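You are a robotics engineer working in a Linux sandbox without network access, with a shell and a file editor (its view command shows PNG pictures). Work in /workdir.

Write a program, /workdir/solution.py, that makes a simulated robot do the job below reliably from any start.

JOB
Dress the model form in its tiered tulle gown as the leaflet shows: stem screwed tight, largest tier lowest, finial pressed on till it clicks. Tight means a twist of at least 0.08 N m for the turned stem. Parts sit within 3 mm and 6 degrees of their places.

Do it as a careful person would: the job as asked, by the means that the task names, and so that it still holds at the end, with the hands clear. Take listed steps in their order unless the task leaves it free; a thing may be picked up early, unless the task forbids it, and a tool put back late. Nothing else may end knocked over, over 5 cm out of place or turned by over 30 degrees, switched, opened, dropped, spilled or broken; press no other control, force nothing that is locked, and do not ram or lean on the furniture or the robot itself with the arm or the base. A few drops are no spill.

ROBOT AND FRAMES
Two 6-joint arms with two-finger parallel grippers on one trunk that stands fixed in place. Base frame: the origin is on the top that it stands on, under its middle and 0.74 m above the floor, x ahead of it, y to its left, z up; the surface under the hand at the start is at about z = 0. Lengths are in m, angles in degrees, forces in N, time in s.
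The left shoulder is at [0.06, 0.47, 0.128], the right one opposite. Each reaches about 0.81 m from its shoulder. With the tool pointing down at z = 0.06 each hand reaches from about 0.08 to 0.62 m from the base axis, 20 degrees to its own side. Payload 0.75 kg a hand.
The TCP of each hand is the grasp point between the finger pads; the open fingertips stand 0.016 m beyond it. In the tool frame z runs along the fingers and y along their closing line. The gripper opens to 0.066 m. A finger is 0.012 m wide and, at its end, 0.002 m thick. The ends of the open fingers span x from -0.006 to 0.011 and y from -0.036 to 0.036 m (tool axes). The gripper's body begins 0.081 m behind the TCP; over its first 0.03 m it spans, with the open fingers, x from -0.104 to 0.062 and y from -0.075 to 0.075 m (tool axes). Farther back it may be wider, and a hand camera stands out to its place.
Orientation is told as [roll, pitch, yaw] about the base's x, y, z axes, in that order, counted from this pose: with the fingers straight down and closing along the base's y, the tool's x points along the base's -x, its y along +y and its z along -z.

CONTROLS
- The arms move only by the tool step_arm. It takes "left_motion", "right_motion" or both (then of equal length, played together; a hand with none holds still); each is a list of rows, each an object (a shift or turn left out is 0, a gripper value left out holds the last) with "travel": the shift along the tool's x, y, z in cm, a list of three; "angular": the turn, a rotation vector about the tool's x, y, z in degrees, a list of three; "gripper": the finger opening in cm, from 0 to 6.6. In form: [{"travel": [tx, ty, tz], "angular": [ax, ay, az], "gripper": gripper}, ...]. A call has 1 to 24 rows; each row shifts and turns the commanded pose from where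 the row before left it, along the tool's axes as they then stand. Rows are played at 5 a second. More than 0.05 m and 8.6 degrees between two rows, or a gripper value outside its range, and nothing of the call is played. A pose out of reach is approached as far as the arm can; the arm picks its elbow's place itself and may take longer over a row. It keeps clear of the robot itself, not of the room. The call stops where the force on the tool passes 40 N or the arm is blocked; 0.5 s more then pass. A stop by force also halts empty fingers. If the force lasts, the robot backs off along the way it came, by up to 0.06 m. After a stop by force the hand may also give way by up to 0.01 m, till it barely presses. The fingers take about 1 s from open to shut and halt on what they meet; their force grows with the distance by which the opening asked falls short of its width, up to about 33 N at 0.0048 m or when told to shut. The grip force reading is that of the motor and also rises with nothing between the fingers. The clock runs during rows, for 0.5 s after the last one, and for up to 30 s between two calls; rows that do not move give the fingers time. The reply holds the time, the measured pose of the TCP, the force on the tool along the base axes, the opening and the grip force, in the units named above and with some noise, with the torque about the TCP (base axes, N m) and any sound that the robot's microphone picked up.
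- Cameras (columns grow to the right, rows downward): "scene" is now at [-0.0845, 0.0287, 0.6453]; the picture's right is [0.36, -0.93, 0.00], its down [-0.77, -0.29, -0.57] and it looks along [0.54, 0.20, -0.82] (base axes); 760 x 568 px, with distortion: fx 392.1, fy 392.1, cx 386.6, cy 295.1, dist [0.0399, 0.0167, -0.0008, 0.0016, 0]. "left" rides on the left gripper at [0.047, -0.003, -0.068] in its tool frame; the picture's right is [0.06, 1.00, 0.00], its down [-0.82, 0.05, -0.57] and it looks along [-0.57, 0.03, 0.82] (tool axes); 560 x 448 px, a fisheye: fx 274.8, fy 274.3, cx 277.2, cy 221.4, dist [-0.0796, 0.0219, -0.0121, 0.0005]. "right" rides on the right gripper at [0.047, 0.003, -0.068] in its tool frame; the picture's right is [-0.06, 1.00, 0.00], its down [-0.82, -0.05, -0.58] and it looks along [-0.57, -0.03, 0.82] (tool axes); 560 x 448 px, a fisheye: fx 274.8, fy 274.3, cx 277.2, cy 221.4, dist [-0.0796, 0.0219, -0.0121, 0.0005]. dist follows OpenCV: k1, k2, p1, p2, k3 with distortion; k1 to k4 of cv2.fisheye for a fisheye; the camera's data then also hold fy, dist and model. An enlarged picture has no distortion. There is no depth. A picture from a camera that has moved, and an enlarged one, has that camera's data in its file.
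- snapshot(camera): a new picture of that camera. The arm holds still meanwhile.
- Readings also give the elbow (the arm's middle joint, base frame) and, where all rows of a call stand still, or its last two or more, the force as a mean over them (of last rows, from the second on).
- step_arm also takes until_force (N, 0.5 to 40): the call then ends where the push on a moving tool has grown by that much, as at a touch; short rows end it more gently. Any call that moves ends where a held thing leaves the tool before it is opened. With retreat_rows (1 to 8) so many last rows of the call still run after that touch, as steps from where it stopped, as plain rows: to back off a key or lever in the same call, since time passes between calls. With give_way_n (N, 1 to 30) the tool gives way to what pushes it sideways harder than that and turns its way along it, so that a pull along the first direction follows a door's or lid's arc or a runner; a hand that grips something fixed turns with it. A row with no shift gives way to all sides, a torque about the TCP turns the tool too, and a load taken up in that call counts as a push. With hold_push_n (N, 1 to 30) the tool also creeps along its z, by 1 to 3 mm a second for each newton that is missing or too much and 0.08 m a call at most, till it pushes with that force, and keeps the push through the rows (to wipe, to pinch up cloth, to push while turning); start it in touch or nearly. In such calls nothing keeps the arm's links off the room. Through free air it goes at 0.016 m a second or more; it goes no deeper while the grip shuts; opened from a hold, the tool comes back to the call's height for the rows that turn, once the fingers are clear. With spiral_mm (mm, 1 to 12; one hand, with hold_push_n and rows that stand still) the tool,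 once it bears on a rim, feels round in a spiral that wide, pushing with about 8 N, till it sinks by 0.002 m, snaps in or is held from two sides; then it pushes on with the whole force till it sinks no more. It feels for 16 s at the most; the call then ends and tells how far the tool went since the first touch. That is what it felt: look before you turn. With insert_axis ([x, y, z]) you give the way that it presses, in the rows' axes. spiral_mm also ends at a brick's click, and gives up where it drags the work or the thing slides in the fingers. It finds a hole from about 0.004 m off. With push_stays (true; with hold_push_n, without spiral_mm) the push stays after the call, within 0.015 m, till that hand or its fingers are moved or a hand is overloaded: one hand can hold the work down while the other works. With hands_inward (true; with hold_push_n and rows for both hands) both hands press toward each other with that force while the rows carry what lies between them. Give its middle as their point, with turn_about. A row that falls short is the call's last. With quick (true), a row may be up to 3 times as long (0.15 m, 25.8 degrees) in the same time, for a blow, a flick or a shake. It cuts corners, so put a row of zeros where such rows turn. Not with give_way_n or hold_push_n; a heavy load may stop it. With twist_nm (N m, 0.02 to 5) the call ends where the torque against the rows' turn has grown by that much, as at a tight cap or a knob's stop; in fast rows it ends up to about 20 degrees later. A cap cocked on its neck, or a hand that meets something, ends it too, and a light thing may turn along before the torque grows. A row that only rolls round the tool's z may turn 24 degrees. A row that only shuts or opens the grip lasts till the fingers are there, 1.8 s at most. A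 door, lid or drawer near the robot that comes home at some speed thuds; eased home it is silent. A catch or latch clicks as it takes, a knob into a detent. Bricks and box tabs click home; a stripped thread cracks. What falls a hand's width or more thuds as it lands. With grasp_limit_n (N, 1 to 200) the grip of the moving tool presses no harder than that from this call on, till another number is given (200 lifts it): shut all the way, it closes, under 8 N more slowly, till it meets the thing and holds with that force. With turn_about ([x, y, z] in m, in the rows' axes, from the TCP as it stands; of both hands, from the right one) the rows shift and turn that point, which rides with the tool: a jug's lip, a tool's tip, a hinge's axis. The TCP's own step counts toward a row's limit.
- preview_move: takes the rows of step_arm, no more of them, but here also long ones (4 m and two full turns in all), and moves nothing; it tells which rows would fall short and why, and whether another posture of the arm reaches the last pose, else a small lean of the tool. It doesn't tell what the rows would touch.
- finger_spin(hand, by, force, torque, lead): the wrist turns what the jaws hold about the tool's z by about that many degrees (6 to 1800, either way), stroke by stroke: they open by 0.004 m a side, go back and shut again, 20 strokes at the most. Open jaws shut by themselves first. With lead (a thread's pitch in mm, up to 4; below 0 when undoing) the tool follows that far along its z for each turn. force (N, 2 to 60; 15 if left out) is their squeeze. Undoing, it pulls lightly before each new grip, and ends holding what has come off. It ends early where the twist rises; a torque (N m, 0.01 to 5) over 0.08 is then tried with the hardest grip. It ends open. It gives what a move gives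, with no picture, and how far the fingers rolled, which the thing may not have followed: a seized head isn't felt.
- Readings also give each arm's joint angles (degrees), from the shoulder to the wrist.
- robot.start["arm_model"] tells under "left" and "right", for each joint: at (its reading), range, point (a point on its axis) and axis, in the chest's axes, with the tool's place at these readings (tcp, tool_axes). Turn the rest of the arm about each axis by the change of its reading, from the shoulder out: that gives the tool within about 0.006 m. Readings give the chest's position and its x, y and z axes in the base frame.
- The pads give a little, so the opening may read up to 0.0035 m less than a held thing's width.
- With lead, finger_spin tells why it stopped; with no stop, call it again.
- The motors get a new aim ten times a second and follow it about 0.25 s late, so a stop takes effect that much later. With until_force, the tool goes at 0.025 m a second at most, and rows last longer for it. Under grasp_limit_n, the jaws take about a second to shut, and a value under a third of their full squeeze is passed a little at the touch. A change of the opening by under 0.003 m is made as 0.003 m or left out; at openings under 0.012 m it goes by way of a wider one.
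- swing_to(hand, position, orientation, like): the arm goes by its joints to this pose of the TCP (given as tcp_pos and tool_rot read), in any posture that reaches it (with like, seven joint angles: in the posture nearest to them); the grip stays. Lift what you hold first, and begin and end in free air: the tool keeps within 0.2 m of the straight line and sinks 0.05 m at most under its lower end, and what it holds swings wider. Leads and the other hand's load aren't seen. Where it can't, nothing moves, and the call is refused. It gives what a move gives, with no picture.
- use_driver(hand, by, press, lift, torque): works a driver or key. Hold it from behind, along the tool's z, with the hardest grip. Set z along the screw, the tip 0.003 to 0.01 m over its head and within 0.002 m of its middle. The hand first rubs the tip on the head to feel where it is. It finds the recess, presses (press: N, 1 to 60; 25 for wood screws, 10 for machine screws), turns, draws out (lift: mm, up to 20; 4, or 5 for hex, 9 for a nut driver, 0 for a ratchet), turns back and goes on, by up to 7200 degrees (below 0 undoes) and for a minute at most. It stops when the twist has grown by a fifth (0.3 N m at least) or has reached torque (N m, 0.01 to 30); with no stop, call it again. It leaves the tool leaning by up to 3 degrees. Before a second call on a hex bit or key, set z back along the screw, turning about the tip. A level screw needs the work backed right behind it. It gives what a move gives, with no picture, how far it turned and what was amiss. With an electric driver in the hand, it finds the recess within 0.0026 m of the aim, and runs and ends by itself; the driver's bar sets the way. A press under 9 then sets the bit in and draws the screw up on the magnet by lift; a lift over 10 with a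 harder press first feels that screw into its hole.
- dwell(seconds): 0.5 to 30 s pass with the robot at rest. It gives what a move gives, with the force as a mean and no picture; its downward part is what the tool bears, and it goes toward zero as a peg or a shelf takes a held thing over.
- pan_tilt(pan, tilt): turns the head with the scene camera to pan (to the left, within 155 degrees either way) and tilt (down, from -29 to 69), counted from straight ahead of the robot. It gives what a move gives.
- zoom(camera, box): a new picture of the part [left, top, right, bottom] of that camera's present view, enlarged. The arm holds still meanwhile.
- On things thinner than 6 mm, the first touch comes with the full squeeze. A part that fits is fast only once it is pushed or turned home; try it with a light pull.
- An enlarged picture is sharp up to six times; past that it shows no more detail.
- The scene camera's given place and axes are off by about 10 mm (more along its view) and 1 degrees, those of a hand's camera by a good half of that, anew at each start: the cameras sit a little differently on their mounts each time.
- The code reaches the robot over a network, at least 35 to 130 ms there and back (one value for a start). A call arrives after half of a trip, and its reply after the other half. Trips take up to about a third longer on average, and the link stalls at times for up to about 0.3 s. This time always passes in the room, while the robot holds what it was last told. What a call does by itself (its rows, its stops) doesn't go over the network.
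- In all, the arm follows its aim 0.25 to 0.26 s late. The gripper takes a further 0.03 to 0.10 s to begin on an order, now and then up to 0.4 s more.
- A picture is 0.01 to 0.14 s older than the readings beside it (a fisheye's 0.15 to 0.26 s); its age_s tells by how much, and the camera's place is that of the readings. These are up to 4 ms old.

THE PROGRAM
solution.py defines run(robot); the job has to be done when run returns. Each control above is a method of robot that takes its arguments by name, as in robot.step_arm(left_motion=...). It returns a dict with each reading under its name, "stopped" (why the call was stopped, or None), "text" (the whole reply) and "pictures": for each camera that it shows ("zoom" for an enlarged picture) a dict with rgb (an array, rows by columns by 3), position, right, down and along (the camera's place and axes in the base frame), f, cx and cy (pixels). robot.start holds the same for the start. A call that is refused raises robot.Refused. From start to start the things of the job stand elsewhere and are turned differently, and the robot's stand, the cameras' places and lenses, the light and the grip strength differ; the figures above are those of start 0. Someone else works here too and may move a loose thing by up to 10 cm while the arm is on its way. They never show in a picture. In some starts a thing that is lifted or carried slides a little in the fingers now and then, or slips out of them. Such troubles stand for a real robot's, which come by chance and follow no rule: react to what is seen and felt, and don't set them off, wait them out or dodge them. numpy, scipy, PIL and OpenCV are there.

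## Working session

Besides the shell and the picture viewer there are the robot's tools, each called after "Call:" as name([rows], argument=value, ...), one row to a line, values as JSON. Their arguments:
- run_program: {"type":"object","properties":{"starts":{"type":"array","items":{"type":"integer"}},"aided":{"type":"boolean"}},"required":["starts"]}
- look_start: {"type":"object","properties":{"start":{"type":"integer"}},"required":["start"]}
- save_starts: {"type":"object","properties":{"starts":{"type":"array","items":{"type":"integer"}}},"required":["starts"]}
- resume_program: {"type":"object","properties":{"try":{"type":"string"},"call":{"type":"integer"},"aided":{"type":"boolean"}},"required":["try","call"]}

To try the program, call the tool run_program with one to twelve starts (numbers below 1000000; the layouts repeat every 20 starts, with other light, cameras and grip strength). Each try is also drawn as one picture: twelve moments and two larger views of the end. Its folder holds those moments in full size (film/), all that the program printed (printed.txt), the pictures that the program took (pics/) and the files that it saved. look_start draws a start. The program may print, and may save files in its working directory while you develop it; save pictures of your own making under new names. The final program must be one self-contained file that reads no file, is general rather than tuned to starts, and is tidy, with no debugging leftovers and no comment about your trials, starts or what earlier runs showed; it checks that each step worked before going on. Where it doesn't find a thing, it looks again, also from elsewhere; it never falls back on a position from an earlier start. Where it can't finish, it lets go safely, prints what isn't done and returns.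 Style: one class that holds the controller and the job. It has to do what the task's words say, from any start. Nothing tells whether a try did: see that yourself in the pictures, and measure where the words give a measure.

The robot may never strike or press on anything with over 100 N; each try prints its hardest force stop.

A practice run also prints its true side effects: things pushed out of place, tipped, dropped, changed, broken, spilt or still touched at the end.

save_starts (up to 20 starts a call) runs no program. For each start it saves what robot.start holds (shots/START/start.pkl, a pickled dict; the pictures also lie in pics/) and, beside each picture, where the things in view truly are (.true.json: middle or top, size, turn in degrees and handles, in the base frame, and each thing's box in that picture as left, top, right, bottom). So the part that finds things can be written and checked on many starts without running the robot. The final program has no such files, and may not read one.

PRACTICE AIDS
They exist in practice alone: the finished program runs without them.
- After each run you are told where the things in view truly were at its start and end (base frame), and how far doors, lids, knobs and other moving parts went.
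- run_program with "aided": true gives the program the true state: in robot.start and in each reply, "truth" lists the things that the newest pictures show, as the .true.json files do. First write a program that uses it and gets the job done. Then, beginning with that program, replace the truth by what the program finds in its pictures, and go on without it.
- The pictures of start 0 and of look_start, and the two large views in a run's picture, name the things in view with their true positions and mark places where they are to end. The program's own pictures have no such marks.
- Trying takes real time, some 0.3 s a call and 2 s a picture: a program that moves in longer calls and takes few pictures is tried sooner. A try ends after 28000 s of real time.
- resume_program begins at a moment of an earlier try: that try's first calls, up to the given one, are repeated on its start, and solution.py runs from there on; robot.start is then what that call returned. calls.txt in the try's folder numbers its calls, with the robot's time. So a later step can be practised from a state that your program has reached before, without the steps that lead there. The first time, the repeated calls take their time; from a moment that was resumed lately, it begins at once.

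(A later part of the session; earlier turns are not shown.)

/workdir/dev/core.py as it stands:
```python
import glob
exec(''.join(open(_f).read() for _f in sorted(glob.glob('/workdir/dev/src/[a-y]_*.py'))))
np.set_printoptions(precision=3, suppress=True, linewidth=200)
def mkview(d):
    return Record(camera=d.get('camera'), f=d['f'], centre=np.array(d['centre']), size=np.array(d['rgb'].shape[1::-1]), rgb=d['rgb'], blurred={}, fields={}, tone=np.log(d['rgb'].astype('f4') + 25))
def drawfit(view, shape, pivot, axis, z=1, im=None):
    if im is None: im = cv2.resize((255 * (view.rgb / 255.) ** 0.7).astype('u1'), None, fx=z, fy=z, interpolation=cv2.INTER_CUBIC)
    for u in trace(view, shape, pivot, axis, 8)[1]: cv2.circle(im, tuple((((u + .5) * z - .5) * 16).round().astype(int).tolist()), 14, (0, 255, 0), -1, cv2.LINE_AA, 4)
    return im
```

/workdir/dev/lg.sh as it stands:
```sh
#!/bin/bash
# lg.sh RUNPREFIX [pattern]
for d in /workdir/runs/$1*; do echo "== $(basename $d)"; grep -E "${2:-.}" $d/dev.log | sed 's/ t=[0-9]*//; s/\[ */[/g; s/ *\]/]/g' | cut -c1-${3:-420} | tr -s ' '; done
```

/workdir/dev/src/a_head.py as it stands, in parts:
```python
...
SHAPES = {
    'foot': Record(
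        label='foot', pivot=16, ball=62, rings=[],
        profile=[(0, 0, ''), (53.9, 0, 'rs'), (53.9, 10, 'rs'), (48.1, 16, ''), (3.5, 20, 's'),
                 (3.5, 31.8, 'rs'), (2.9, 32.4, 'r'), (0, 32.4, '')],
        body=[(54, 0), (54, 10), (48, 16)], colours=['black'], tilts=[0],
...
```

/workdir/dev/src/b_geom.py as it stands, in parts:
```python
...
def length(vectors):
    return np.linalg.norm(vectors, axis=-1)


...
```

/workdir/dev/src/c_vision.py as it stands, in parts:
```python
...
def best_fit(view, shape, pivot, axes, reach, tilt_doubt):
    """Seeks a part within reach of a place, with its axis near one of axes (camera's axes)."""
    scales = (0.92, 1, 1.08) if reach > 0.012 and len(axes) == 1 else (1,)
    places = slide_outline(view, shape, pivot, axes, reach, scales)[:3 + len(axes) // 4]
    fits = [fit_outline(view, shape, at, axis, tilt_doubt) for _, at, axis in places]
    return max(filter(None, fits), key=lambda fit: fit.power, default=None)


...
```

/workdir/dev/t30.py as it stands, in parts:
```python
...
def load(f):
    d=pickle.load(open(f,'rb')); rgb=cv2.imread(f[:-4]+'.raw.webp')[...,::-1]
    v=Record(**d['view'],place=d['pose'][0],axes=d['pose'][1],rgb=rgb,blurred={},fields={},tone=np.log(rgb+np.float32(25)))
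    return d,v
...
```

```bash
cd /workdir/dev; ./lg.sh 044_start129 'MOVE|PRINT|PRESS|DONE|picked|fit .* medium|NOTE|LOWER medium' 330 | sed -n '/MOVE medium/,/DONE medium/p'
```

```text
[358] MOVE medium right from [543. -178. 65.] FORM [328. 37. 148.] lean 20.0 20.0 
[360] fit right medium r15 pw 0.55 at [541.3 -187.5 66.2] mv [-1.6 -10. 1.2] tilt 0.5 dt 0.5
[367] fit right medium r8 pw 0.63 at [541. -188.5 90.6] mv [-0. -0.5 0.4] tilt 0.6 dt 0.2
[367] picked load [-2.5 -0.6 11.7] F [0.65 0.38 -2.57] w 30.4 ff 19.5
[369] fit right medium r8 pw 0.60 at [327.6 38.3 234.5] mv [-0.6 0.8 -0.2] tilt 0.8 dt 0.0
[376] LOWER medium left 12.3 -0.1,0.5,57.4:1.4 -0.1,-0.8,35.2:1.1 1.4,-0.0,26.0:1.1 0.9,-0.6,19.1:0.7 -0.2,0.0,15.6:0.5 -1.2,0.0,11.7:1.6 0.1,2.4,12.3:8.7
[378] fit right medium r8 pw 0.59 at [326.9 35.5 188.2] mv [0.2 -0.4 0.] tilt 0.5 dt 0.1
[386] LOWER medium left 11.8 0.5,0.1,28.9:1.5 1.3,-0.7,15.2:1.1 0.3,-0.4,15.2:-0.2 -0.4,-0.1,13.4:0.6 -0.4,0.0,13.2:0.5 -0.3,0.7,12.0:1.4 -0.2,0.7,11.9:5.5 0.0,0.7,11.8:7.5
[388] fit right medium r8 pw 0.58 at [327.3 36.5 182.6] mv [0.1 -0. -0.] tilt 1.4 dt 0.2
[395] LOWER medium left 11.8 0.6,-0.5,24.4:0.9 0.4,-0.9,19.4:-0.5 0.9,0.6,16.0:1.2 0.9,0.5,15.5:0.6 -0.2,0.5,11.9:4.0 -0.6,0.2,11.7:4.1 -0.2,0.8,11.8:7.3
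[397] fit right medium r8 pw 0.58 at [326.2 37.1 186.5] mv [-0. -0.3 0.4] tilt 0.5 dt 0.1
[404] LOWER medium left 12.3 0.5,0.2,26.0:1.3 0.4,0.2,17.1:1.4 -0.2,-0.2,13.6:0.9 -0.1,-0.1,12.5:1.1 0.1,0.1,12.4:2.5 0.0,0.0,12.3:3.1 0.3,0.1,12.3:6.8
[406] fit right medium r8 pw 0.58 at [329.1 39.1 183.4] mv [-0.3 0.5 -0.2] tilt 0.8 dt 0.1
[413] LOWER medium left 12.0 0.2,0.4,24.8:0.9 -0.2,-0.2,17.8:0.5 -0.9,0.2,17.5:0.6 0.1,-0.4,14.5:1.1 -0.0,-0.2,12.8:1.4 0.7,1.0,12.2:4.1 0.3,0.7,12.0:8.1
[415] fit right medium r8 pw 0.57 at [326.2 36.1 186.] mv [0.1 -0.3 -0.2] tilt 0.8 dt 0.1
[423] LOWER medium left 11.8 -0.3,0.4,23.4:0.9 -0.1,-0.0,17.8:0.9 0.6,0.5,15.7:0.7 -0.1,0.0,12.9:0.1 0.1,0.1,12.2:1.1 0.3,0.1,11.9:2.4 0.4,0.2,11.8:4.6 1.1,0.9,11.8:7.4
[425] fit right medium r8 pw 0.59 at [329.2 36.7 182.1] mv [0.4 0.2 0.1] tilt 1.1 dt 0.1
[433] LOWER medium left 11.7 0.3,0.1,24.4:0.8 -1.0,0.2,18.2:0.9 -0.6,0.3,16.4:1.0 0.1,0.5,14.4:0.8 0.7,-0.8,12.9:-0.1 0.6,-0.7,12.0:1.8 1.4,1.7,12.3:5.4 0.9,0.8,11.7:11.9
[435] fit right medium r8 pw 0.58 at [326.9 37.7 185.] mv [-0.1 0.3 -0.1] tilt 2.7 dt 2.1
[441] LOWER medium left 11.6 -0.6,0.7,26.2:0.2 -0.5,0.6,19.4:0.8 -0.7,0.2,18.8:-0.1 0.3,-0.5,14.7:1.2 1.1,0.3,12.1:0.8 1.0,0.5,11.6:5.5
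[443] fit right medium r8 pw 0.60 at [326.6 35.1 190.] mv [0.2 -0. -0.] tilt 0.3 dt 0.1
[449] LOWER medium left 11.9 -0.8,1.8,14.6:1.5 0.1,-1.0,13.8:0.7 1.4,-0.3,11.8:1.7 1.1,0.2,11.8:3.7 1.0,0.2,11.7:4.8 0.6,0.1,11.9:7.1
[451] fit right medium r8 pw 0.57 at [326.7 37.9 182.7] mv [-0.1 -0. 0.3] tilt 0.9 dt 0.1
[458] LOWER medium left 12.2 -0.9,0.6,28.4:0.7 -0.0,-0.0,22.4:0.8 -0.0,0.4,18.0:1.2 -0.3,0.5,16.6:1.0 0.3,0.1,13.8:1.6 0.3,1.4,12.3:2.3 0.1,1.0,12.2:8.8
[459] PRINT Setback: the medium tier does not go onto the large tier
[460] MOVE medium right from [541. -187. 65.] to [425. -150. 65.] lean 20.0 20.0 
[462] fit right medium r8 pw 0.62 at [427.1 -150.1 97.9] mv [-0. 0.2 -0.3] tilt 0.4 dt 0.0
[467] fit right medium r15 pw 0.58 at [425.1 -149.1 66.] mv [0. -0.3 0.4] tilt 0.4 dt 0.4
[472] MOVE medium right from [425. -149. 65.] FORM [328. 38. 148.] lean 30.0 30.0 
[474] fit right medium r15 pw 0.56 at [425. -149.1 65.2] mv [-0.4 -0.3 0.1] tilt 0.3 dt 0.3
[479] fit right medium r8 pw 0.64 at [426.4 -150.2 88.1] mv [1.2 -0.5 -0.1] tilt 0.5 dt 0.3
[479] picked load [-0.4 -0.5 13.8] F [0.25 0.17 -2.75] w 30.6 ff 18.7
[481] fit right medium r8 pw 0.62 at [326.9 36.7 234.8] mv [-0.8 0. -0.2] tilt 0.6 dt 0.1
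[488] LOWER medium left 12.1 -1.1,0.8,58.0:0.6 0.2,1.1,37.9:1.1 1.0,-0.7,24.2:1.4 0.2,-0.1,18.3:1.3 -0.2,0.3,13.4:0.6 -0.6,1.3,12.2:5.5 -0.7,1.0,12.1:6.2
[490] fit right medium r8 pw 0.61 at [328. 36.5 184.5] mv [0.3 -0. -0.3] tilt 1.0 dt 0.3
[497] LOWER medium left 11.5 0.1,1.2,23.9:0.8 -0.5,-0.1,19.0:0.5 0.1,-0.4,15.3:0.9 0.3,-0.5,14.5:1.6 -0.4,-0.1,11.7:0.8 0.3,0.6,11.7:3.8 0.7,1.4,11.5:9.1
[499] fit right medium r8 pw 0.62 at [327.3 36.2 185.6] mv [-0.3 0.3 0.3] tilt 2.4 dt 1.6
[506] LOWER medium left 11.8 -0.1,0.4,25.4:0.6 -0.4,0.3,21.8:0.8 0.8,-0.8,15.1:0.9 1.0,-0.4,12.8:1.1 1.2,-0.2,12.0:4.6 0.3,1.6,12.3:5.1 0.3,2.1,11.8:10.9
[508] fit right medium r8 pw 0.63 at [326.7 36. 185.] mv [-0.2 0.2 0.1] tilt 3.5 dt 2.8
[513] LOWER medium left 11.8 -0.6,0.6,25.0:0.2 0.4,-0.3,20.7:0.9 0.4,-0.3,13.1:0.6 -0.7,1.3,12.4:1.3 0.1,1.2,11.8:7.9
[515] fit right medium r8 pw 0.63 at [330.6 36.3 188.7] mv [0.3 -0.1 -0.] tilt 1.9 dt 1.0
[522] LOWER medium left 12.0 0.1,0.4,26.6:0.4 -0.2,0.2,19.6:0.8 0.9,-1.1,15.4:-0.9 -0.6,-0.2,15.4:0.0 -0.3,0.7,13.9:0.5 0.3,1.4,12.1:1.2 0.9,2.0,12.0:6.7
[524] fit right medium r8 pw 0.63 at [324.1 35.6 186.8] mv [0. 0.3 0.1] tilt 0.7 dt 0.1
[530] LOWER medium left 12.0 2.3,0.5,26.7:1.2 -0.1,-0.2,15.9:1.1 -0.1,-0.3,15.5:1.2 0.7,-0.0,14.0:1.4 0.3,-0.0,11.9:2.2 1.1,1.3,12.0:7.6
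[532] fit right medium r8 pw 0.63 at [328.2 35.3 185.9] mv [0. -0.1 0.1] tilt 1.3 dt 0.6
[539] LOWER medium left 11.7 -0.2,0.3,26.8:1.2 -0.8,0.8,18.8:0.2 -0.8,0.4,18.1:0.9 -1.1,0.4,14.8:1.3 -0.3,-0.1,12.8:1.1 0.6,0.6,12.0:3.0 0.5,2.1,11.7:9.5
[541] fit right medium r8 pw 0.63 at [327.4 36.4 186.9] mv [-0.2 0.9 0.1] tilt 3.4 dt 2.6
[547] LOWER medium left 12.0 0.4,0.3,25.6:0.1 1.6,-0.2,21.6:0.5 -0.4,-0.4,16.6:1.7 0.5,-0.3,13.3:1.0 -0.9,2.5,12.2:3.8 -0.5,1.7,12.0:8.2
[549] fit right medium r8 pw 0.63 at [326.3 34.2 186.4] mv [0.2 0.3 -0.2] tilt 1.7 dt 0.8
[556] LOWER medium left 11.7 1.0,-0.4,25.7:1.3 1.6,-0.1,18.8:0.5 -0.6,0.6,16.4:1.5 -1.9,0.4,12.1:1.2 0.6,0.6,11.7:4.3 0.3,0.8,11.8:4.6 -0.3,0.3,11.7:8.2
[558] fit right medium r8 pw 0.65 at [329.9 36.2 184.4] mv [-0.3 -0.3 -0.] tilt 1.2 dt 0.1
[564] LOWER medium left 11.8 1.3,-0.1,25.5:-0.2 -0.1,0.0,21.3:0.8 -0.7,-0.2,16.3:1.3 -1.2,1.2,11.9:0.8 -0.3,1.4,11.8:2.5 -0.0,1.5,11.8:7.7
[565] PRINT Setback: the medium tier does not go onto the large tier
[566] MOVE medium right from [425. -149. 65.] to [155. -75. 65.] lean 30.0 30.0 
[568] fit right medium r8 pw 0.64 at [156.3 -72.2 95.6] mv [0.5 -0.6 0.2] tilt 0.6 dt 0.1
[573] fit right medium r15 pw 0.66 at [155.7 -75.5 65.5] mv [0.3 -0.1 -0.2] tilt 0.2 dt 0.2
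[578] MOVE medium left from [156. -76. 65.] FORM [328. 38. 148.] lean 20.0 20.0 
[580] fit left medium r15 pw 0.55 at [154.4 -74. 64.3] mv [-1.3 1.8 -0.8] tilt 0.2 dt 0.2
[586] fit left medium r8 pw 0.57 at [155. -73.2 91.3] mv [-0.4 0.1 -0.2] tilt 0.4 dt 0.4
[586] picked load [-0.4 -0.4 15.4] F [0.18 0.39 -2.51] w 31.0 ff 18.7
[588] fit left medium r8 pw 0.71 at [325.7 37.7 236.9] mv [0.4 0.8 0.1] tilt 0.4 dt 0.3
[599] LOWER medium left 0.2 0.9,0.5,60.9:1.2 1.0,-0.2,33.3:1.4 0.5,0.1,22.4:1.2 -0.2,1.1,16.5:1.3 0.6,-0.4,15.4:1.6 1.2,0.7,12.6:1.6 -0.7,-0.4,11.0:2.7 -0.3,-1.2,10.5:5.7 0.3,1.1,5.6:1.7 -0.1,-2.0,1.0:2.5 1.8,-2.0,0.2:7.7
[602] fit left medium r10 pw 0.57 at [328.4 37.9 147.9] mv [0.4 0.1 -0.1] tilt 0.1 dt 0.1
[602] DONE medium [328.4 37.9 148.] None
```

```bash
cd /workdir/dev; ./lg.sh 044_start131 'MOVE|PRINT|DONE|picked|fit .* stem|NOTE|guesses stem' 230 | sed -n '1,/DONE stem/p'; ./lg.sh 044_start127 'MOVE|PRINT|DONE|picked|fit .* stem|NOTE|guesses stem' 230 | sed -n '1,/DONE stem/p'
```

```text
== 044_start131
[12] guesses stem 90 [(39, [194.0, 236.0, 14.0]), (24, [195.0, 248.0, 14.0])]
[13] fit scene stem r4 pw 0.46 at [189.2 232.4 23.3] mv [-4.3 -3.6 9.3] tilt 91.1 dt 1.2
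[269] MOVE stem left from [169. 224. 14.] to [155. 210. 26.] lean -38.0 52.0 
[271] fit left stem r15 pw 0.33 at [169.8 225.2 13.2] mv [1.1 1.6 -0.3] tilt 93.4 dt 3.4
[271] PRINT Setback: the turned stem is not where it was
[276] fit left stem r20 pw 0.13 at [331.5 126.4 69.7] mv [5.4 8.6 23.7] tilt 3.8 dt 3.8
[278] fit left stem r20 pw 0.13 at [319.6 106. 57.2] mv [-6.6 -11.9 11.2] tilt 5.6 dt 5.6
[287] guesses stem 90 [(32, [170.0, 236.0, 14.0])]
[288] fit scene stem r4 pw 0.37 at [168.9 234.5 16.4] mv [-1.4 -1.2 2.8] tilt 90.5 dt 0.9
[485] MOVE stem left from [170. 235. 14.] to [155. 210. 26.] lean -39.0 52.0 
[487] fit left stem r15 pw 0.28 at [171.3 237.5 13.] mv [1.2 2.1 -0.7] tilt 91.0 dt 0.9
[487] PRINT Setback: the turned stem is not where it was
[492] fit left stem r20 pw 0.11 at [346.6 114.6 28.5] mv [20.3 -3.2 -17.5] tilt 6.5 dt 6.5
[494] fit left stem r20 pw 0.08 at [352.4 107.4 34.8] mv [26. -10.4 -11.2] tilt 0.4 dt 0.4
[505] guesses stem 90 [(36, [170.0, 225.0, 14.0]), (14, [215.0, -276.0, 14.0])]
[505] guesses stem 0 [(4, [171.0, 242.0, 23.0]), (3, [169.0, 222.0, 26.0])]
[506] fit left stem r4 pw 0.32 at [170.3 224.9 13.9] mv [0.8 -0.4 0.2] tilt 90.5 dt 1.7
[512] guesses stem 90 [(21, [170.0, 225.0, 13.0]), (16, [171.0, 236.0, 13.0])]
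[512] guesses stem 0 [(7, [215.0, -200.0, 27.0]), (6, [167.0, 236.0, 31.0])]
[513] fit left stem r4 pw 0.38 at [170.6 225.3 14.1] mv [0.5 0.1 0.7] tilt 90.7 dt 1.2
[710] MOVE stem left from [171. 225. 14.] to [155. 210. 26.] lean -39.0 52.0 
[712] fit left stem r15 pw 0.31 at [169.9 225.3 13.2] mv [-0.8 0.1 -0.9] tilt 94.4 dt 3.8
[712] PRINT Setback: the turned stem is not where it was
[717] fit left stem r20 pw 0.13 at [342.1 120.7 43.2] mv [15.7 2.9 -2.8] tilt 12.1 dt 12.1
[719] fit left stem r20 pw 0.08 at [353.4 104.9 28.6] mv [27.1 -12.9 -17.4] tilt 1.2 dt 1.2
[730] guesses stem 90 [(41, [169.0, 225.0, 16.0]), (24, [171.0, 237.0, 18.0])]
[730] guesses stem 0 [(8, [218.0, -278.0, 25.0]), (6, [168.0, 220.0, 30.0])]
[731] fit left stem r4 pw 0.33 at [170.2 224.7 13.7] mv [1.3 -0.3 -2.] tilt 90.6 dt 2.3
[737] guesses stem 90 [(29, [171.0, 227.0, 17.0]), (25, [171.0, 226.0, 16.0])]
[737] guesses stem 0 [(2, [178.0, 227.0, 27.0])]
[738] fit left stem r4 pw 0.27 at [170.8 225.3 13.6] mv [-0.3 -1.7 -3.5] tilt 86.9 dt 5.1
[740] guesses stem 90 [(17, [214.0, -289.0, 14.0]), (12, [213.0, -289.0, 12.0])]
[742] guesses stem 90 [(50, [170.0, 224.0, 15.0]), (19, [171.0, 236.0, 16.0])]
[742] guesses stem 0 [(6, [215.0, -272.0, 29.0])]
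[743] fit left stem r4 pw 0.35 at [169.9 224.2 13.5] mv [0.2 0.2 -1.2] tilt 90.3 dt 2.3
[940] MOVE stem left from [170. 224. 14.] to [155. 210. 13.] lean -0.0 -0.0 
[942] fit left stem r15 pw 0.39 at [169.9 224.8 13.4] mv [0. 0.6 -0.1] tilt 90.5 dt 0.2
[949] fit left stem r8 pw 0.46 at [169.5 224.8 38.4] mv [0.3 -0.5 1.] tilt 90.5 dt 0.1
[949] picked load [0.5 -0.2 14.5] F [0.18 0.17 -2.56] w 26.8 ff 18.5
[951] fit left stem r8 pw 0.43 at [157. 210.3 45.7] mv [0. 0.8 -0.3] tilt 89.9 dt 0.3
[957] fit left stem r15 pw 0.41 at [154.6 208.7 13.8] mv [-0.2 -0.2 0.4] tilt 90.4 dt 0.4
[977] MOVE stem left from [155. 209. 14.] to [155. 210. 26.] lean 52.0 -38.0 
[980] fit left stem r15 pw 0.56 at [154.9 210.1 13.3] mv [0.3 1.4 -0.5] tilt 89.1 dt 1.3
[987] fit left stem r8 pw 0.60 at [154.7 212.5 38.] mv [-0.9 0.4 -0.1] tilt 90.2 dt 1.1
[987] picked load [-0.2 -0.3 15.1] F [-0.67 0.07 -2.67] w 26.6 ff 19.5
[990] fit left stem r8 pw 0.57 at [155.7 209.1 58.5] mv [0. 1. -0.8] tilt 0.6 dt 0.6
[995] fit left stem r15 pw 0.59 at [155.2 209.9 26.6] mv [-0. -0.4 1.] tilt 0.4 dt 0.4
[995] MOVE stem left from [155. 210. 26.] FORM [327. 118. 46.] lean -0.0 -0.0 
[997] fit left stem r15 pw 0.55 at [154.9 210. 26.2] mv [-0.4 0. 0.2] tilt 0.3 dt 0.3
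[1002] fit left stem r8 pw 0.56 at [154.7 211.1 47.] mv [0.2 0.4 -0.4] tilt 0.2 dt 0.8
[1002] picked load [0.4 0.2 14.6] F [0.11 0.3 -2.15] w 26.6 ff 18.6
[1004] fit left stem r8 pw 0.41 at [328.8 117.4 93.4] mv [1.2 -0.3 -0.2] tilt 2.0 dt 2.2
[1018] fit left stem r10 pw 0.51 at [325.1 118.6 50.4] mv [-1. 0.5 4.4] tilt 0.6 dt 0.6
[1021] fit left stem r15 pw 0.52 at [325.1 118.7 50.6] mv [-0. 0.1 0.1] tilt 0.5 dt 0.1
[1029] fit left stem r6 pw 0.45 at [325.2 118.6 50.2] mv [0.1 -0.2 -0.4] tilt 0.4 dt 0.4
[1054] fit left stem r6 pw 0.51 at [325.5 117.8 49.] mv [0.4 -0.9 -1.6] tilt 0.4 dt 0.4
[1079] fit left stem r6 pw 0.43 at [325.1 118. 48.3] mv [-0. -0.7 -2.3] tilt 0.7 dt 0.7
[1103] fit left stem r6 pw 0.46 at [325.1 118.5 47.2] mv [0. -0.2 -3.4] tilt 0.4 dt 0.4
[1136] fit left stem r10 pw 0.56 at [325.9 118.2 46.7] mv [-0.2 -0. 0.7] tilt 0.2 dt 0.2
[1136] DONE stem [325.8 118.1 46.2] None
== 044_start127
[13] guesses stem 90 [(69, [224.0, 276.0, 14.0]), (33, [211.0, 275.0, 14.0])]
[14] fit scene stem r4 pw 0.49 at [222.5 274.9 16.] mv [-1. -0.9 2.1] tilt 90.0 dt 0.8
[285] MOVE stem left from [211. 265. 14.] to [260. 195. 14.] lean -10.0 -10.0 
[287] fit left stem r15 pw 0.39 at [211.1 265.5 13.1] mv [0. 0.4 -0.5] tilt 89.7 dt 0.6
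[294] fit left stem r8 pw 0.33 at [210.3 266.3 36.8] mv [-0.2 0.8 -0.5] tilt 86.4 dt 3.4
[294] picked load [-1. 0.3 14.6] F [-0.08 0.3 -2.52] w 26.7 ff 17.6
[296] fit left stem r8 pw 0.34 at [257.4 194.6 44.1] mv [-1. 0.1 1.2] tilt 90.1 dt 0.4
[301] fit left stem r15 pw 0.31 at [260.3 195.9 14.7] mv [0.1 0.7 0.3] tilt 87.3 dt 2.9
[301] PRINT Setback: the turned stem did not stay where it was put
[306] fit right stem r20 pw 0.16 at [223.3 -40.3 63.7] mv [-0. 0.4 17.7] tilt 4.3 dt 4.3
[308] fit right stem r20 pw 0.15 at [220.6 -37.6 64.9] mv [-2.8 3.1 18.9] tilt 5.4 dt 5.4
[317] guesses stem 90 [(43, [260.0, 195.0, 14.0])]
[318] fit scene stem r4 pw 0.43 at [259.3 194.4 15.7] mv [-1.2 -0.9 1.7] tilt 89.5 dt 0.6
[337] MOVE stem left from [260. 195. 14.] to [155. 240. 26.] lean -38.0 52.0 
[339] fit left stem r15 pw 0.39 at [260.2 195.6 13.2] mv [-0.2 0.7 -0.6] tilt 90.9 dt 1.5
[347] fit left stem r8 pw 0.36 at [258.8 197.8 39.2] mv [-0.2 -0.1 0.9] tilt 90.1 dt 1.3
[347] picked load [0.4 -0.3 15.3] F [-0.41 0.08 -2.08] w 26.7 ff 19.1
[349] fit left stem r8 pw 0.43 at [155.4 240.1 54.3] mv [0. -0.2 0.] tilt 0.0 dt 0.3
[354] fit left stem r15 pw 0.50 at [155.5 239.8 26.3] mv [0.2 0.2 0.4] tilt 0.4 dt 0.4
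[357] MOVE stem left from [155. 240. 26.] FORM [224. -41. 46.] lean -0.0 -0.0 
[360] fit left stem r15 pw 0.51 at [155.2 239.5 26.9] mv [-0.2 -0.3 0.9] tilt 0.5 dt 0.5
[368] fit left stem r8 pw 0.46 at [154.3 239. 49.7] mv [0.2 -0.8 0.1] tilt 0.6 dt 0.8
[368] picked load [-0.2 -0.1 15.] F [0.21 -0.04 -2.42] w 26.7 ff 18.3
[370] fit left stem r8 pw 0.48 at [219.5 -39.9 88.4] mv [-0.2 0.3 0.5] tilt 0.3 dt 0.2
[384] fit left stem r10 pw 0.48 at [221.4 -39.4 51.] mv [-0.2 0.6 5.] tilt 0.3 dt 0.3
[389] fit right stem r15 pw 0.52 at [221. -41.5 51.8] mv [-0.4 -2.2 0.8] tilt 0.3 dt 0.6
[394] fit right stem r6 pw 0.51 at [222.1 -39.8 51.7] mv [1.1 1.7 -0.2] tilt 0.4 dt 0.4
[417] fit right stem r6 pw 0.54 at [222.6 -40.5 50.3] mv [1.6 1. -1.5] tilt 0.4 dt 0.4
[440] fit right stem r6 pw 0.52 at [223. -40.3 49.6] mv [2. 1.2 -2.2] tilt 0.4 dt 0.4
[468] fit right stem r6 pw 0.50 at [222.7 -39.9 48.8] mv [1.7 1.6 -3.] tilt 0.3 dt 0.3
[513] fit right stem r10 pw 0.49 at [221.5 -39.6 48.] mv [-0.1 0.4 2.] tilt 0.4 dt 0.4
[513] DONE stem [221.6 -39.8 46.5] None
```

```bash
cd /workdir/runs; python3 - <<'EOF'
import cv2,numpy as np
fs=['044_start131/fits/0271_left_stem','044_start131/fits/0487_left_stem','044_start131/fits/0942_left_stem','044_start127/fits/0301_left_stem']
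rows=[]
for suf in ('.raw.webp','.jpg'):
    ims=[cv2.imread(f+suf) for f in fs]
    if suf!='.jpg': ims=[(255*(i/255.)**0.7).astype('u1') for i in ims]
    rows.append(np.hstack([cv2.resize(i,(480,384)) for i in ims]))
cv2.imwrite('/workdir/view/m.png',np.vstack(rows))
EOF
cd ../dev; ./lg.sh 044_start129 'errors|fit (right|scene) (medium|cage|small|foot|large)|DONE|PRINT' 200 | sed -n '1,/DONE large /p'
```

```text
== 044_start129
[12] fit scene foot r4 pw 0.64 at [334.5 24.7 16.6] mv [-0.5 -0.1 0.6] tilt 1.0 dt 1.0
[14] fit scene cage r4 pw 0.60 at [130.5 -96.6 59.6] mv [-0. -0.2 -0.4] tilt 0.5 dt 0.5
[15] fit scene largest r4 pw 0.62 at [424.2 461.6 100.4] mv [-2.3 -2. 2.4] tilt 0.4 dt 0.4
[16] fit scene large r4 pw 0.58 at [406.1 258.8 79.8] mv [-1.7 -0.8 1.8] tilt 0.6 dt 0.6
[17] fit scene medium r4 pw 0.62 at [455.9 -176.7 67.3] mv [-2.2 0.7 2.3] tilt 0.2 dt 0.2
[18] fit scene small r4 pw 0.59 at [460.1 71.7 53.2] mv [-2. -0.3 2.2] tilt 0.3 dt 0.3
[25] fit right medium r60 pw 0.52 at [472.3 -172.8 69.8] mv [12.8 4.5 4.8] tilt 3.0 dt 3.0
[26] fit right medium r5 pw 0.13 at [469.4 -171.3 69.6] mv [-2.9 1.5 -0.2] tilt 4.6 dt 3.6
[28] fit right cage r60 pw 0.55 at [147.7 -94. 59.3] mv [15.7 3.2 -0.7] tilt 3.3 dt 3.3
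[29] fit right cage r5 pw 0.54 at [147.4 -93.4 58.6] mv [-0.3 0.6 -0.7] tilt 3.5 dt 0.6
[32] fit right cage r45 pw 0.45 at [117.8 -92.8 65.2] mv [-14.3 4.2 5.2] tilt 1.5 dt 1.5
[33] fit right cage r5 pw 0.56 at [117.8 -92.7 63.6] mv [-0. 0.1 -1.6] tilt 1.2 dt 1.0
[36] fit right cage r30 pw 0.55 at [129. -93.6 59.9] mv [-0. 0.4 -0.1] tilt 0.5 dt 0.5
[37] fit right cage r5 pw 0.57 at [129.2 -93.6 60.1] mv [0.1 -0. 0.1] tilt 0.4 dt 0.1
[39] fit right cage r20 pw 0.56 at [129.2 -94.4 59.3] mv [-0.3 -0.8 -0.7] tilt 0.0 dt 0.0
[41] fit right cage r20 pw 0.54 at [129.4 -93.8 60.2] mv [0.3 -0. 0.2] tilt 0.1 dt 0.1
[44] fit right cage r20 pw 0.54 at [129.2 -93.9 59.9] mv [0.1 -0. -0.] tilt 0.1 dt 0.1
[46] fit scene cage r4 pw 0.60 at [130.2 -94.5 57.2] mv [1.1 -0.6 -2.7] tilt 0.6 dt 0.6
[46] errors left [0.0, 0.0, 0.0, 0.0, 0.0, 0.0, 0.0, 0.0, 0.0, 0.0, 0.0, 0.0, 0.0, 0.0, 0.0, 0.0, 0.0, 0.0]
[46] errors right [-0.4, -0.1, -0.1, 2.5, 2.1, -0.7, 1.2, -1.4, 0.1, 0.0, -0.0, -0.0, 2.6, 4.5, 6.4, 0.1, 0.4, 0.3]
[46] errors scene [0.0, 0.0, 0.0, 0.0, 0.0, 0.0, 0.0, 0.0, 0.0, 0.0, 0.0, 0.0, -3.8, 0.8, -2.8, -0.5, -0.4, 0.2]
[48] fit scene medium r4 pw 0.18 at [457.4 -173.9 61.3] mv [0.8 -0.2 -3.7] tilt 1.6 dt 1.6
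[56] fit scene medium r4 pw 0.64 at [529.7 -190.8 65.9] mv [-1.1 0.2 0.9] tilt 0.2 dt 0.2
[75] fit scene largest r4 pw 0.63 at [416. 472.6 97.7] mv [0.4 0.3 -0.3] tilt 0.2 dt 0.2
[76] fit scene large r4 pw 0.60 at [404.6 270.9 77.6] mv [0.2 0.1 -0.4] tilt 0.5 dt 0.5
[76] errors left [-0.0, 0.1, -0.0, 1.9, 1.1, -4.6, -0.0, 0.0, 0.0, 0.1, -0.1, -0.0, 2.9, 2.1, 1.5, -0.0, -0.2, -0.2]
[76] errors right [-1.2, -0.1, -0.1, 2.5, 2.0, -0.6, 4.8, 0.6, 0.1, 0.0, -0.0, -0.0, 2.6, 4.5, 6.4, 0.1, 0.4, 0.3]
[76] errors scene [0.0, 0.0, 0.0, 0.0, 0.0, 0.0, 0.0, 0.0, 0.0, 0.0, 0.0, 0.0, 2.5, -2.2, -0.4, -0.6, -1.3, -1.3]
[82] fit scene foot r8 pw 0.61 at [327.5 37.1 16.4] mv [-0.4 -0.2 0.4] tilt 0.2 dt 0.2
[263] DONE stem [328. 37.7 46.3] None
[296] DONE cage [328. 37.5 79.8] None
[299] fit scene cage r8 pw 0.59 at [328. 37.4 79.4] mv [-0. -0. -0.3] tilt 0.1 dt 0.1
[325] DONE largest [328.2 37.6 104.2] None
[328] fit scene largest r8 pw 0.64 at [327.1 37.2 105.4] mv [-1. -0.4 1.2] tilt 0.3 dt 0.3
[353] DONE large [328.2 37.3 126.4] None
```

View /workdir/view/m.png

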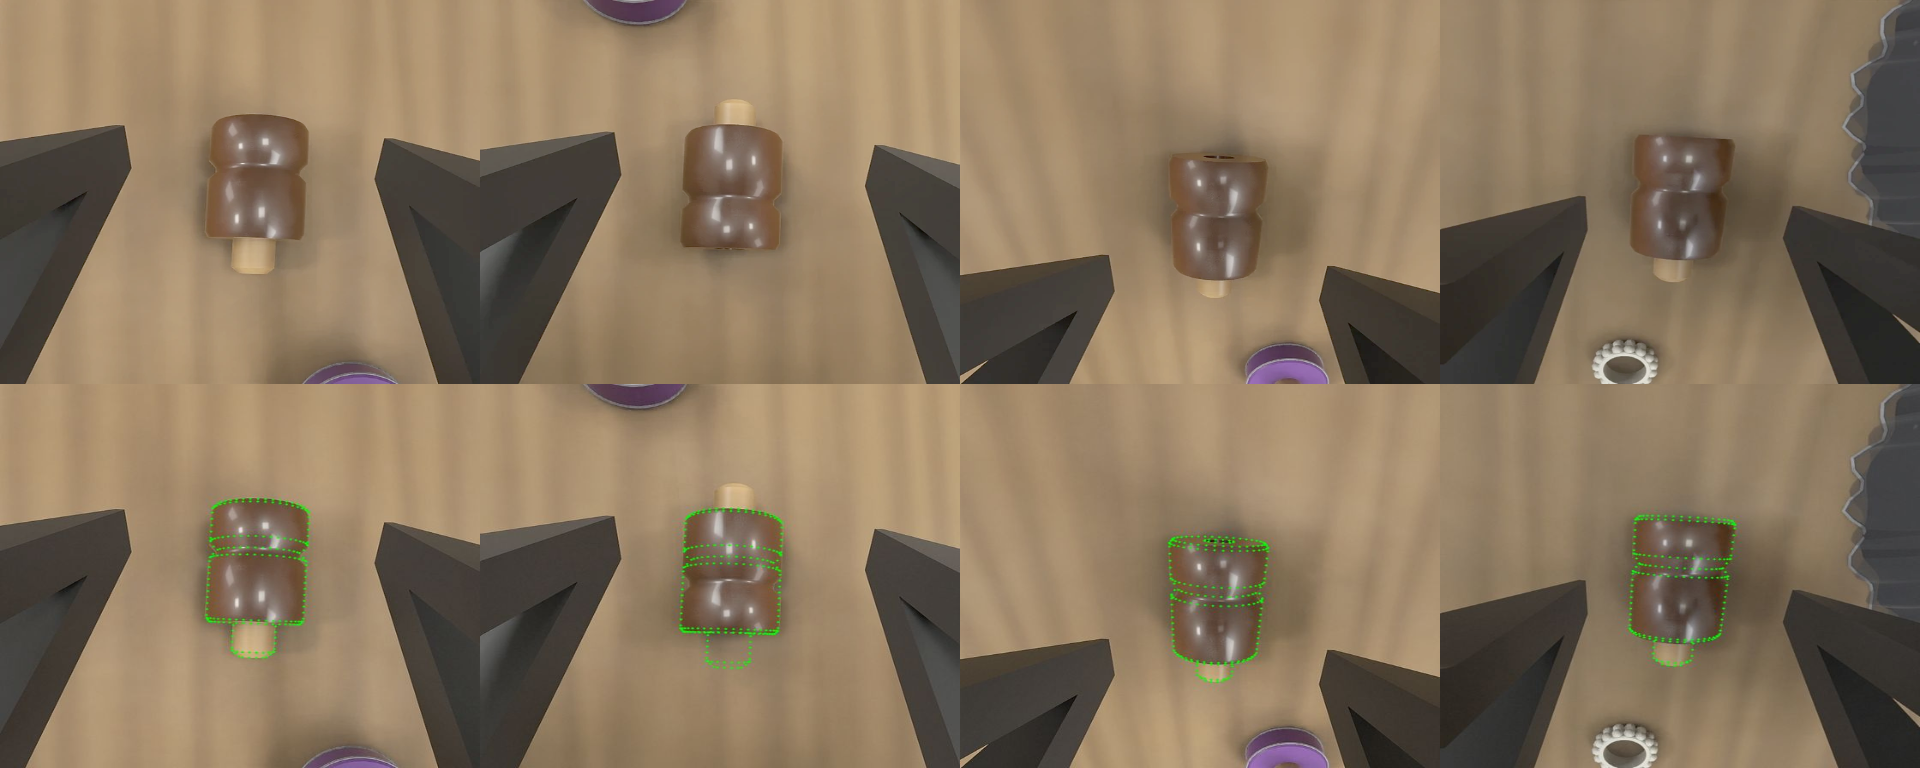

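```bash
cd /workdir/dev; cat > t36.py <<'EOF'
import sys,pickle,glob,copy
from core import *
from multiprocessing import Pool
S=SHAPES['stem']
def var(**ch):
    s=copy.deepcopy(S); s.profile=[(r,z,ch.get('z%d'%round(z*10),m) if r>10 else m) for r,z,m in S.profile]; return s
V={'base':S,
 'nogr':var(z121='s',z180='s'),
 'nogr2':var(z121='s',z180='s',z154='s'),
 'nogr+ch':var(z121='s',z180='s',z11='s',z389='s'),
 'nogr+ch2':var(z121='s',z180='s',z0='s',z400=''),
}
def one(f):
    d=pickle.load(open(f,'rb')); rgb=cv2.imread(f[:-4]+'.raw.webp')[...,::-1]
    v=mkview(dict(d['view'],rgb=rgb)); place,axes=d['pose']
    if not d['fit']: return None
    p0=(d['pivot']-place)@axes; a0=np.atleast_2d(d['axes'])@axes
    lying=abs((axes@d['fit']['axis'])[2])<.5; out={}
    for k,s in V.items():
        fit=best_fit(v,s,p0,a0,d['reach'],d['tilt_doubt'])
        fl=lying and best_fit(v,s,d['fit']['pivot']-0.012*d['fit']['axis'],-d['fit']['axis'][None],0.004,d['tilt_doubt'])
        out[k]=(fit.power if fit else 0, fl.power if fl else 0, (fit.pivot-d['fit']['pivot'])*1000 if fit else np.zeros(3))
    return f,d['view']['camera']=='scene',lying,d['fit']['power'],out
if __name__=='__main__':
    F=sorted(glob.glob('/workdir/runs/04[014]*/fits/*_stem.pkl')); print(len(F))
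    with Pool(2) as P: R=[r for r in P.map(one,F) if r]
    pickle.dump(R,open('/tmp/r36.pkl','wb'))
    for scene in (0,1):
      for lying in (0,1):
        for true in (1,0):
            G=[r for r in R if r[1]==scene and r[2]==lying and (r[3]>0.27)==true]
            if not G: continue
            print('scene',scene,'lying',lying,'true',true,len(G))
            for k in V:
                pw=np.array([r[4][k][0] for r in G]); fl=np.array([r[4][k][1] for r in G]); dp=np.array([length(r[4][k][2]) for r in G])
                print(f'   {k:9s}',np.percentile(pw,[0,5,25,50,100]),'flip',np.percentile(fl,[50,95,100]),'margin',np.percentile(pw-fl,[0,5,25]),'dp',np.percentile(dp,[50,95,100]))
EOF
time OMP_NUM_THREADS=1 python3 t36.py
```

```text
734
scene 0 lying 0 true 1 437
   base      [0.317 0.385 0.425 0.458 0.678] flip [0. 0. 0.] margin [0.317 0.385 0.425] dp [0.079 0.378 1.587]
   nogr      [0.355 0.438 0.489 0.52  0.696] flip [0. 0. 0.] margin [0.355 0.438 0.489] dp [0.12  0.55  1.133]
   nogr2     [0.386 0.45  0.493 0.524 0.696] flip [0. 0. 0.] margin [0.386 0.45  0.493] dp [0.111 0.545 1.133]
   nogr+ch   [0.454 0.522 0.585 0.616 0.776] flip [0. 0. 0.] margin [0.454 0.522 0.585] dp [0.4   0.756 1.283]
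   nogr+ch2  [0.344 0.406 0.454 0.492 0.699] flip [0. 0. 0.] margin [0.344 0.406 0.454] dp [0.384 1.775 6.253]
scene 0 lying 0 true 0 18
   base      [0.076 0.095 0.126 0.136 0.161] flip [0. 0. 0.] margin [0.076 0.095 0.126] dp [ 7.203 25.572 44.989]
   nogr      [0.11  0.118 0.129 0.144 0.174] flip [0. 0. 0.] margin [0.11  0.118 0.129] dp [13.484 42.187 45.525]
   nogr2     [0.11  0.118 0.129 0.144 0.174] flip [0. 0. 0.] margin [0.11  0.118 0.129] dp [13.484 42.187 45.525]
   nogr+ch   [0.129 0.134 0.143 0.159 0.204] flip [0. 0. 0.] margin [0.129 0.134 0.143] dp [16.222 39.739 40.52 ]
   nogr+ch2  [0.112 0.116 0.133 0.144 0.181] flip [0. 0. 0.] margin [0.112 0.116 0.133] dp [ 9.497 40.623 42.377]
scene 0 lying 1 true 1 192
   base      [0.235 0.326 0.381 0.41  0.639] flip [0.315 0.493 0.628] margin [-0.06   0.016  0.06 ] dp [0.058 0.265 5.2  ]
   nogr      [0.327 0.392 0.444 0.479 0.667] flip [0.36  0.528 0.607] margin [-0.065  0.032  0.078] dp [0.072 0.368 3.153]
   nogr2     [0.355 0.434 0.477 0.511 0.667] flip [0.387 0.534 0.607] margin [-0.056  0.029  0.076] dp [0.063 0.459 3.036]
   nogr+ch   [0.414 0.476 0.515 0.55  0.77 ] flip [0.389 0.576 0.709] margin [-0.073  0.03   0.105] dp [0.094 0.654 2.508]
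   nogr+ch2  [0.263 0.343 0.394 0.433 0.659] flip [0.313 0.533 0.643] margin [-0.116 -0.001  0.06 ] dp [0.641 1.834 6.811]
scene 0 lying 1 true 0 2
   base      [0.076 0.092 0.155 0.233 0.39 ] flip [0.167 0.273 0.285] margin [0.027 0.031 0.046] dp [ 5.841 10.505 11.023]
   nogr      [0.087 0.106 0.181 0.274 0.461] flip [0.198 0.306 0.317] margin [0.009 0.015 0.042] dp [ 5.986 10.777 11.309]
   nogr2     [0.102 0.122 0.201 0.3   0.497] flip [0.18  0.263 0.272] margin [0.013 0.024 0.066] dp [ 6.221 11.217 11.772]
   nogr+ch   [0.116 0.137 0.221 0.325 0.534] flip [0.22  0.331 0.343] margin [0.019 0.027 0.062] dp [ 5.402  9.717 10.196]
   nogr+ch2  [0.104 0.114 0.155 0.207 0.309] flip [0.126 0.19  0.198] margin [0.049 0.053 0.065] dp [ 5.782 10.406 10.92 ]
scene 1 lying 0 true 1 38
   base      [0.497 0.523 0.536 0.553 0.587] flip [0. 0. 0.] margin [0.497 0.523 0.536] dp [0.298 0.877 1.063]
   nogr      [0.57  0.587 0.608 0.622 0.651] flip [0. 0. 0.] margin [0.57  0.587 0.608] dp [0.292 1.154 1.279]
   nogr2     [0.57  0.587 0.61  0.623 0.651] flip [0. 0. 0.] margin [0.57  0.587 0.61 ] dp [0.304 1.159 1.37 ]
   nogr+ch   [0.653 0.67  0.693 0.702 0.743] flip [0. 0. 0.] margin [0.653 0.67  0.693] dp [1.829 2.837 3.087]
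   nogr+ch2  [0.52  0.554 0.575 0.584 0.622] flip [0. 0. 0.] margin [0.52  0.554 0.575] dp [2.57  4.111 9.341]
scene 1 lying 1 true 1 47
   base      [0.321 0.368 0.418 0.449 0.551] flip [0.349 0.386 0.472] margin [-0.115  0.032  0.078] dp [0.451 1.21  1.518]
   nogr      [0.326 0.437 0.488 0.507 0.623] flip [0.391 0.435 0.515] margin [-0.119  0.069  0.108] dp [0.511 1.523 2.487]
   nogr2     [0.346 0.462 0.521 0.54  0.652] flip [0.414 0.451 0.545] margin [-0.148  0.06   0.108] dp [0.457 1.026 1.384]
   nogr+ch   [0.354 0.497 0.554 0.595 0.666] flip [0.416 0.447 0.589] margin [-0.178  0.087  0.148] dp [0.648 1.65  2.351]
   nogr+ch2  [0.33  0.394 0.452 0.475 0.581] flip [0.338 0.404 0.504] margin [-0.107  0.08   0.111] dp [ 3.925  8.955 13.029]
real	1m52.833s
user	3m37.450s
sys	0m1.076s
```

```bash
cd /workdir/dev; python3 - <<'EOF'
import pickle,cv2,numpy as np
R=pickle.load(open('/tmp/r36.pkl','rb'))
G=[r for r in R if r[2] and r[3]>0.27]
G.sort(key=lambda r:r[4]['nogr2'][0]-r[4]['nogr2'][1])
ims=[]
for r in G[:18]:
    d=pickle.load(open(r[0],'rb'))
    print(r[0][-40:],d['reach'],{k:(round(v[0],2),round(v[1],2)) for k,v in r[4].items() if k in('base','nogr','nogr2')})
    ims.append(cv2.resize(cv2.imread(r[0][:-4]+'.jpg'),(300,240)))
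cv2.imwrite('/workdir/view/m.png',np.vstack([np.hstack(ims[i:i+6]) for i in (0,6,12)]))
EOF
```

```text
ns/044_start131/fits/0288_scene_stem.pkl 0.004 {'base': (np.float32(0.36), np.float32(0.47)), 'nogr': (np.float32(0.4), np.float32(0.51)), 'nogr2': (np.float32(0.4), np.float32(0.54))}
ns/041_start114/fits/0340_scene_stem.pkl 0.004 {'base': (np.float32(0.32), np.float32(0.36)), 'nogr': (np.float32(0.33), np.float32(0.41)), 'nogr2': (np.float32(0.35), np.float32(0.44))}
uns/044_start131/fits/0487_left_stem.pkl 0.015 {'base': (np.float32(0.32), np.float32(0.38)), 'nogr': (np.float32(0.36), np.float32(0.43)), 'nogr2': (np.float32(0.4), np.float32(0.46))}
runs/040_start83/fits/0203_left_stem.pkl 0.008 {'base': (np.float32(0.36), np.float32(0.37)), 'nogr': (np.float32(0.42), np.float32(0.44)), 'nogr2': (np.float32(0.44), np.float32(0.48))}
uns/041_start105/fits/0283_left_stem.pkl 0.008 {'base': (np.float32(0.39), np.float32(0.38)), 'nogr': (np.float32(0.44), np.float32(0.44)), 'nogr2': (np.float32(0.47), np.float32(0.46))}
runs/040_start85/fits/0332_left_stem.pkl 0.008 {'base': (np.float32(0.6), np.float32(0.63)), 'nogr': (np.float32(0.61), np.float32(0.61)), 'nogr2': (np.float32(0.61), np.float32(0.61))}
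uns/040_start80/fits/0225_right_stem.pkl 0.008 {'base': (np.float32(0.4), np.float32(0.28)), 'nogr': (np.float32(0.44), np.float32(0.31)), 'nogr2': (np.float32(0.48), np.float32(0.46))}
uns/044_start125/fits/0313_left_stem.pkl 0.015 {'base': (np.float32(0.37), np.float32(0.35)), 'nogr': (np.float32(0.45), np.float32(0.41)), 'nogr2': (np.float32(0.47), np.float32(0.45))}
runs/040_start99/fits/0375_left_stem.pkl 0.008 {'base': (np.float32(0.42), np.float32(0.3)), 'nogr': (np.float32(0.49), np.float32(0.36)), 'nogr2': (np.float32(0.53), np.float32(0.51))}
uns/041_start114/fits/0360_left_stem.pkl 0.015 {'base': (np.float32(0.36), np.float32(0.31)), 'nogr': (np.float32(0.44), np.float32(0.27)), 'nogr2': (np.float32(0.47), np.float32(0.44))}
uns/041_start108/fits/0431_left_stem.pkl 0.008 {'base': (np.float32(0.41), np.float32(0.34)), 'nogr': (np.float32(0.45), np.float32(0.41)), 'nogr2': (np.float32(0.45), np.float32(0.43))}
runs/040_start86/fits/0227_left_stem.pkl 0.02 {'base': (np.float32(0.35), np.float32(0.25)), 'nogr': (np.float32(0.43), np.float32(0.4)), 'nogr2': (np.float32(0.45), np.float32(0.42))}
uns/044_start130/fits/0197_left_stem.pkl 0.008 {'base': (np.float32(0.59), np.float32(0.56)), 'nogr': (np.float32(0.6), np.float32(0.57)), 'nogr2': (np.float32(0.6), np.float32(0.57))}
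uns/041_start103/fits/0201_left_stem.pkl 0.008 {'base': (np.float32(0.38), np.float32(0.37)), 'nogr': (np.float32(0.46), np.float32(0.42)), 'nogr2': (np.float32(0.5), np.float32(0.47))}
runs/040_start82/fits/0199_left_stem.pkl 0.008 {'base': (np.float32(0.55), np.float32(0.54)), 'nogr': (np.float32(0.59), np.float32(0.55)), 'nogr2': (np.float32(0.59), np.float32(0.55))}
uns/041_start113/fits/0288_left_stem.pkl 0.008 {'base': (np.float32(0.4), np.float32(0.38)), 'nogr': (np.float32(0.45), np.float32(0.44)), 'nogr2': (np.float32(0.52), np.float32(0.49))}
uns/044_start126/fits/0349_left_stem.pkl 0.008 {'base': (np.float32(0.38), np.float32(0.3)), 'nogr': (np.float32(0.43), np.float32(0.37)), 'nogr2': (np.float32(0.46), np.float32(0.42))}
runs/040_start84/fits/0105_left_stem.pkl 0.015 {'base': (np.float32(0.39), np.float32(0.36)), 'nogr': (np.float32(0.46), np.float32(0.42)), 'nogr2': (np.float32(0.49), np.float32(0.45))}
```

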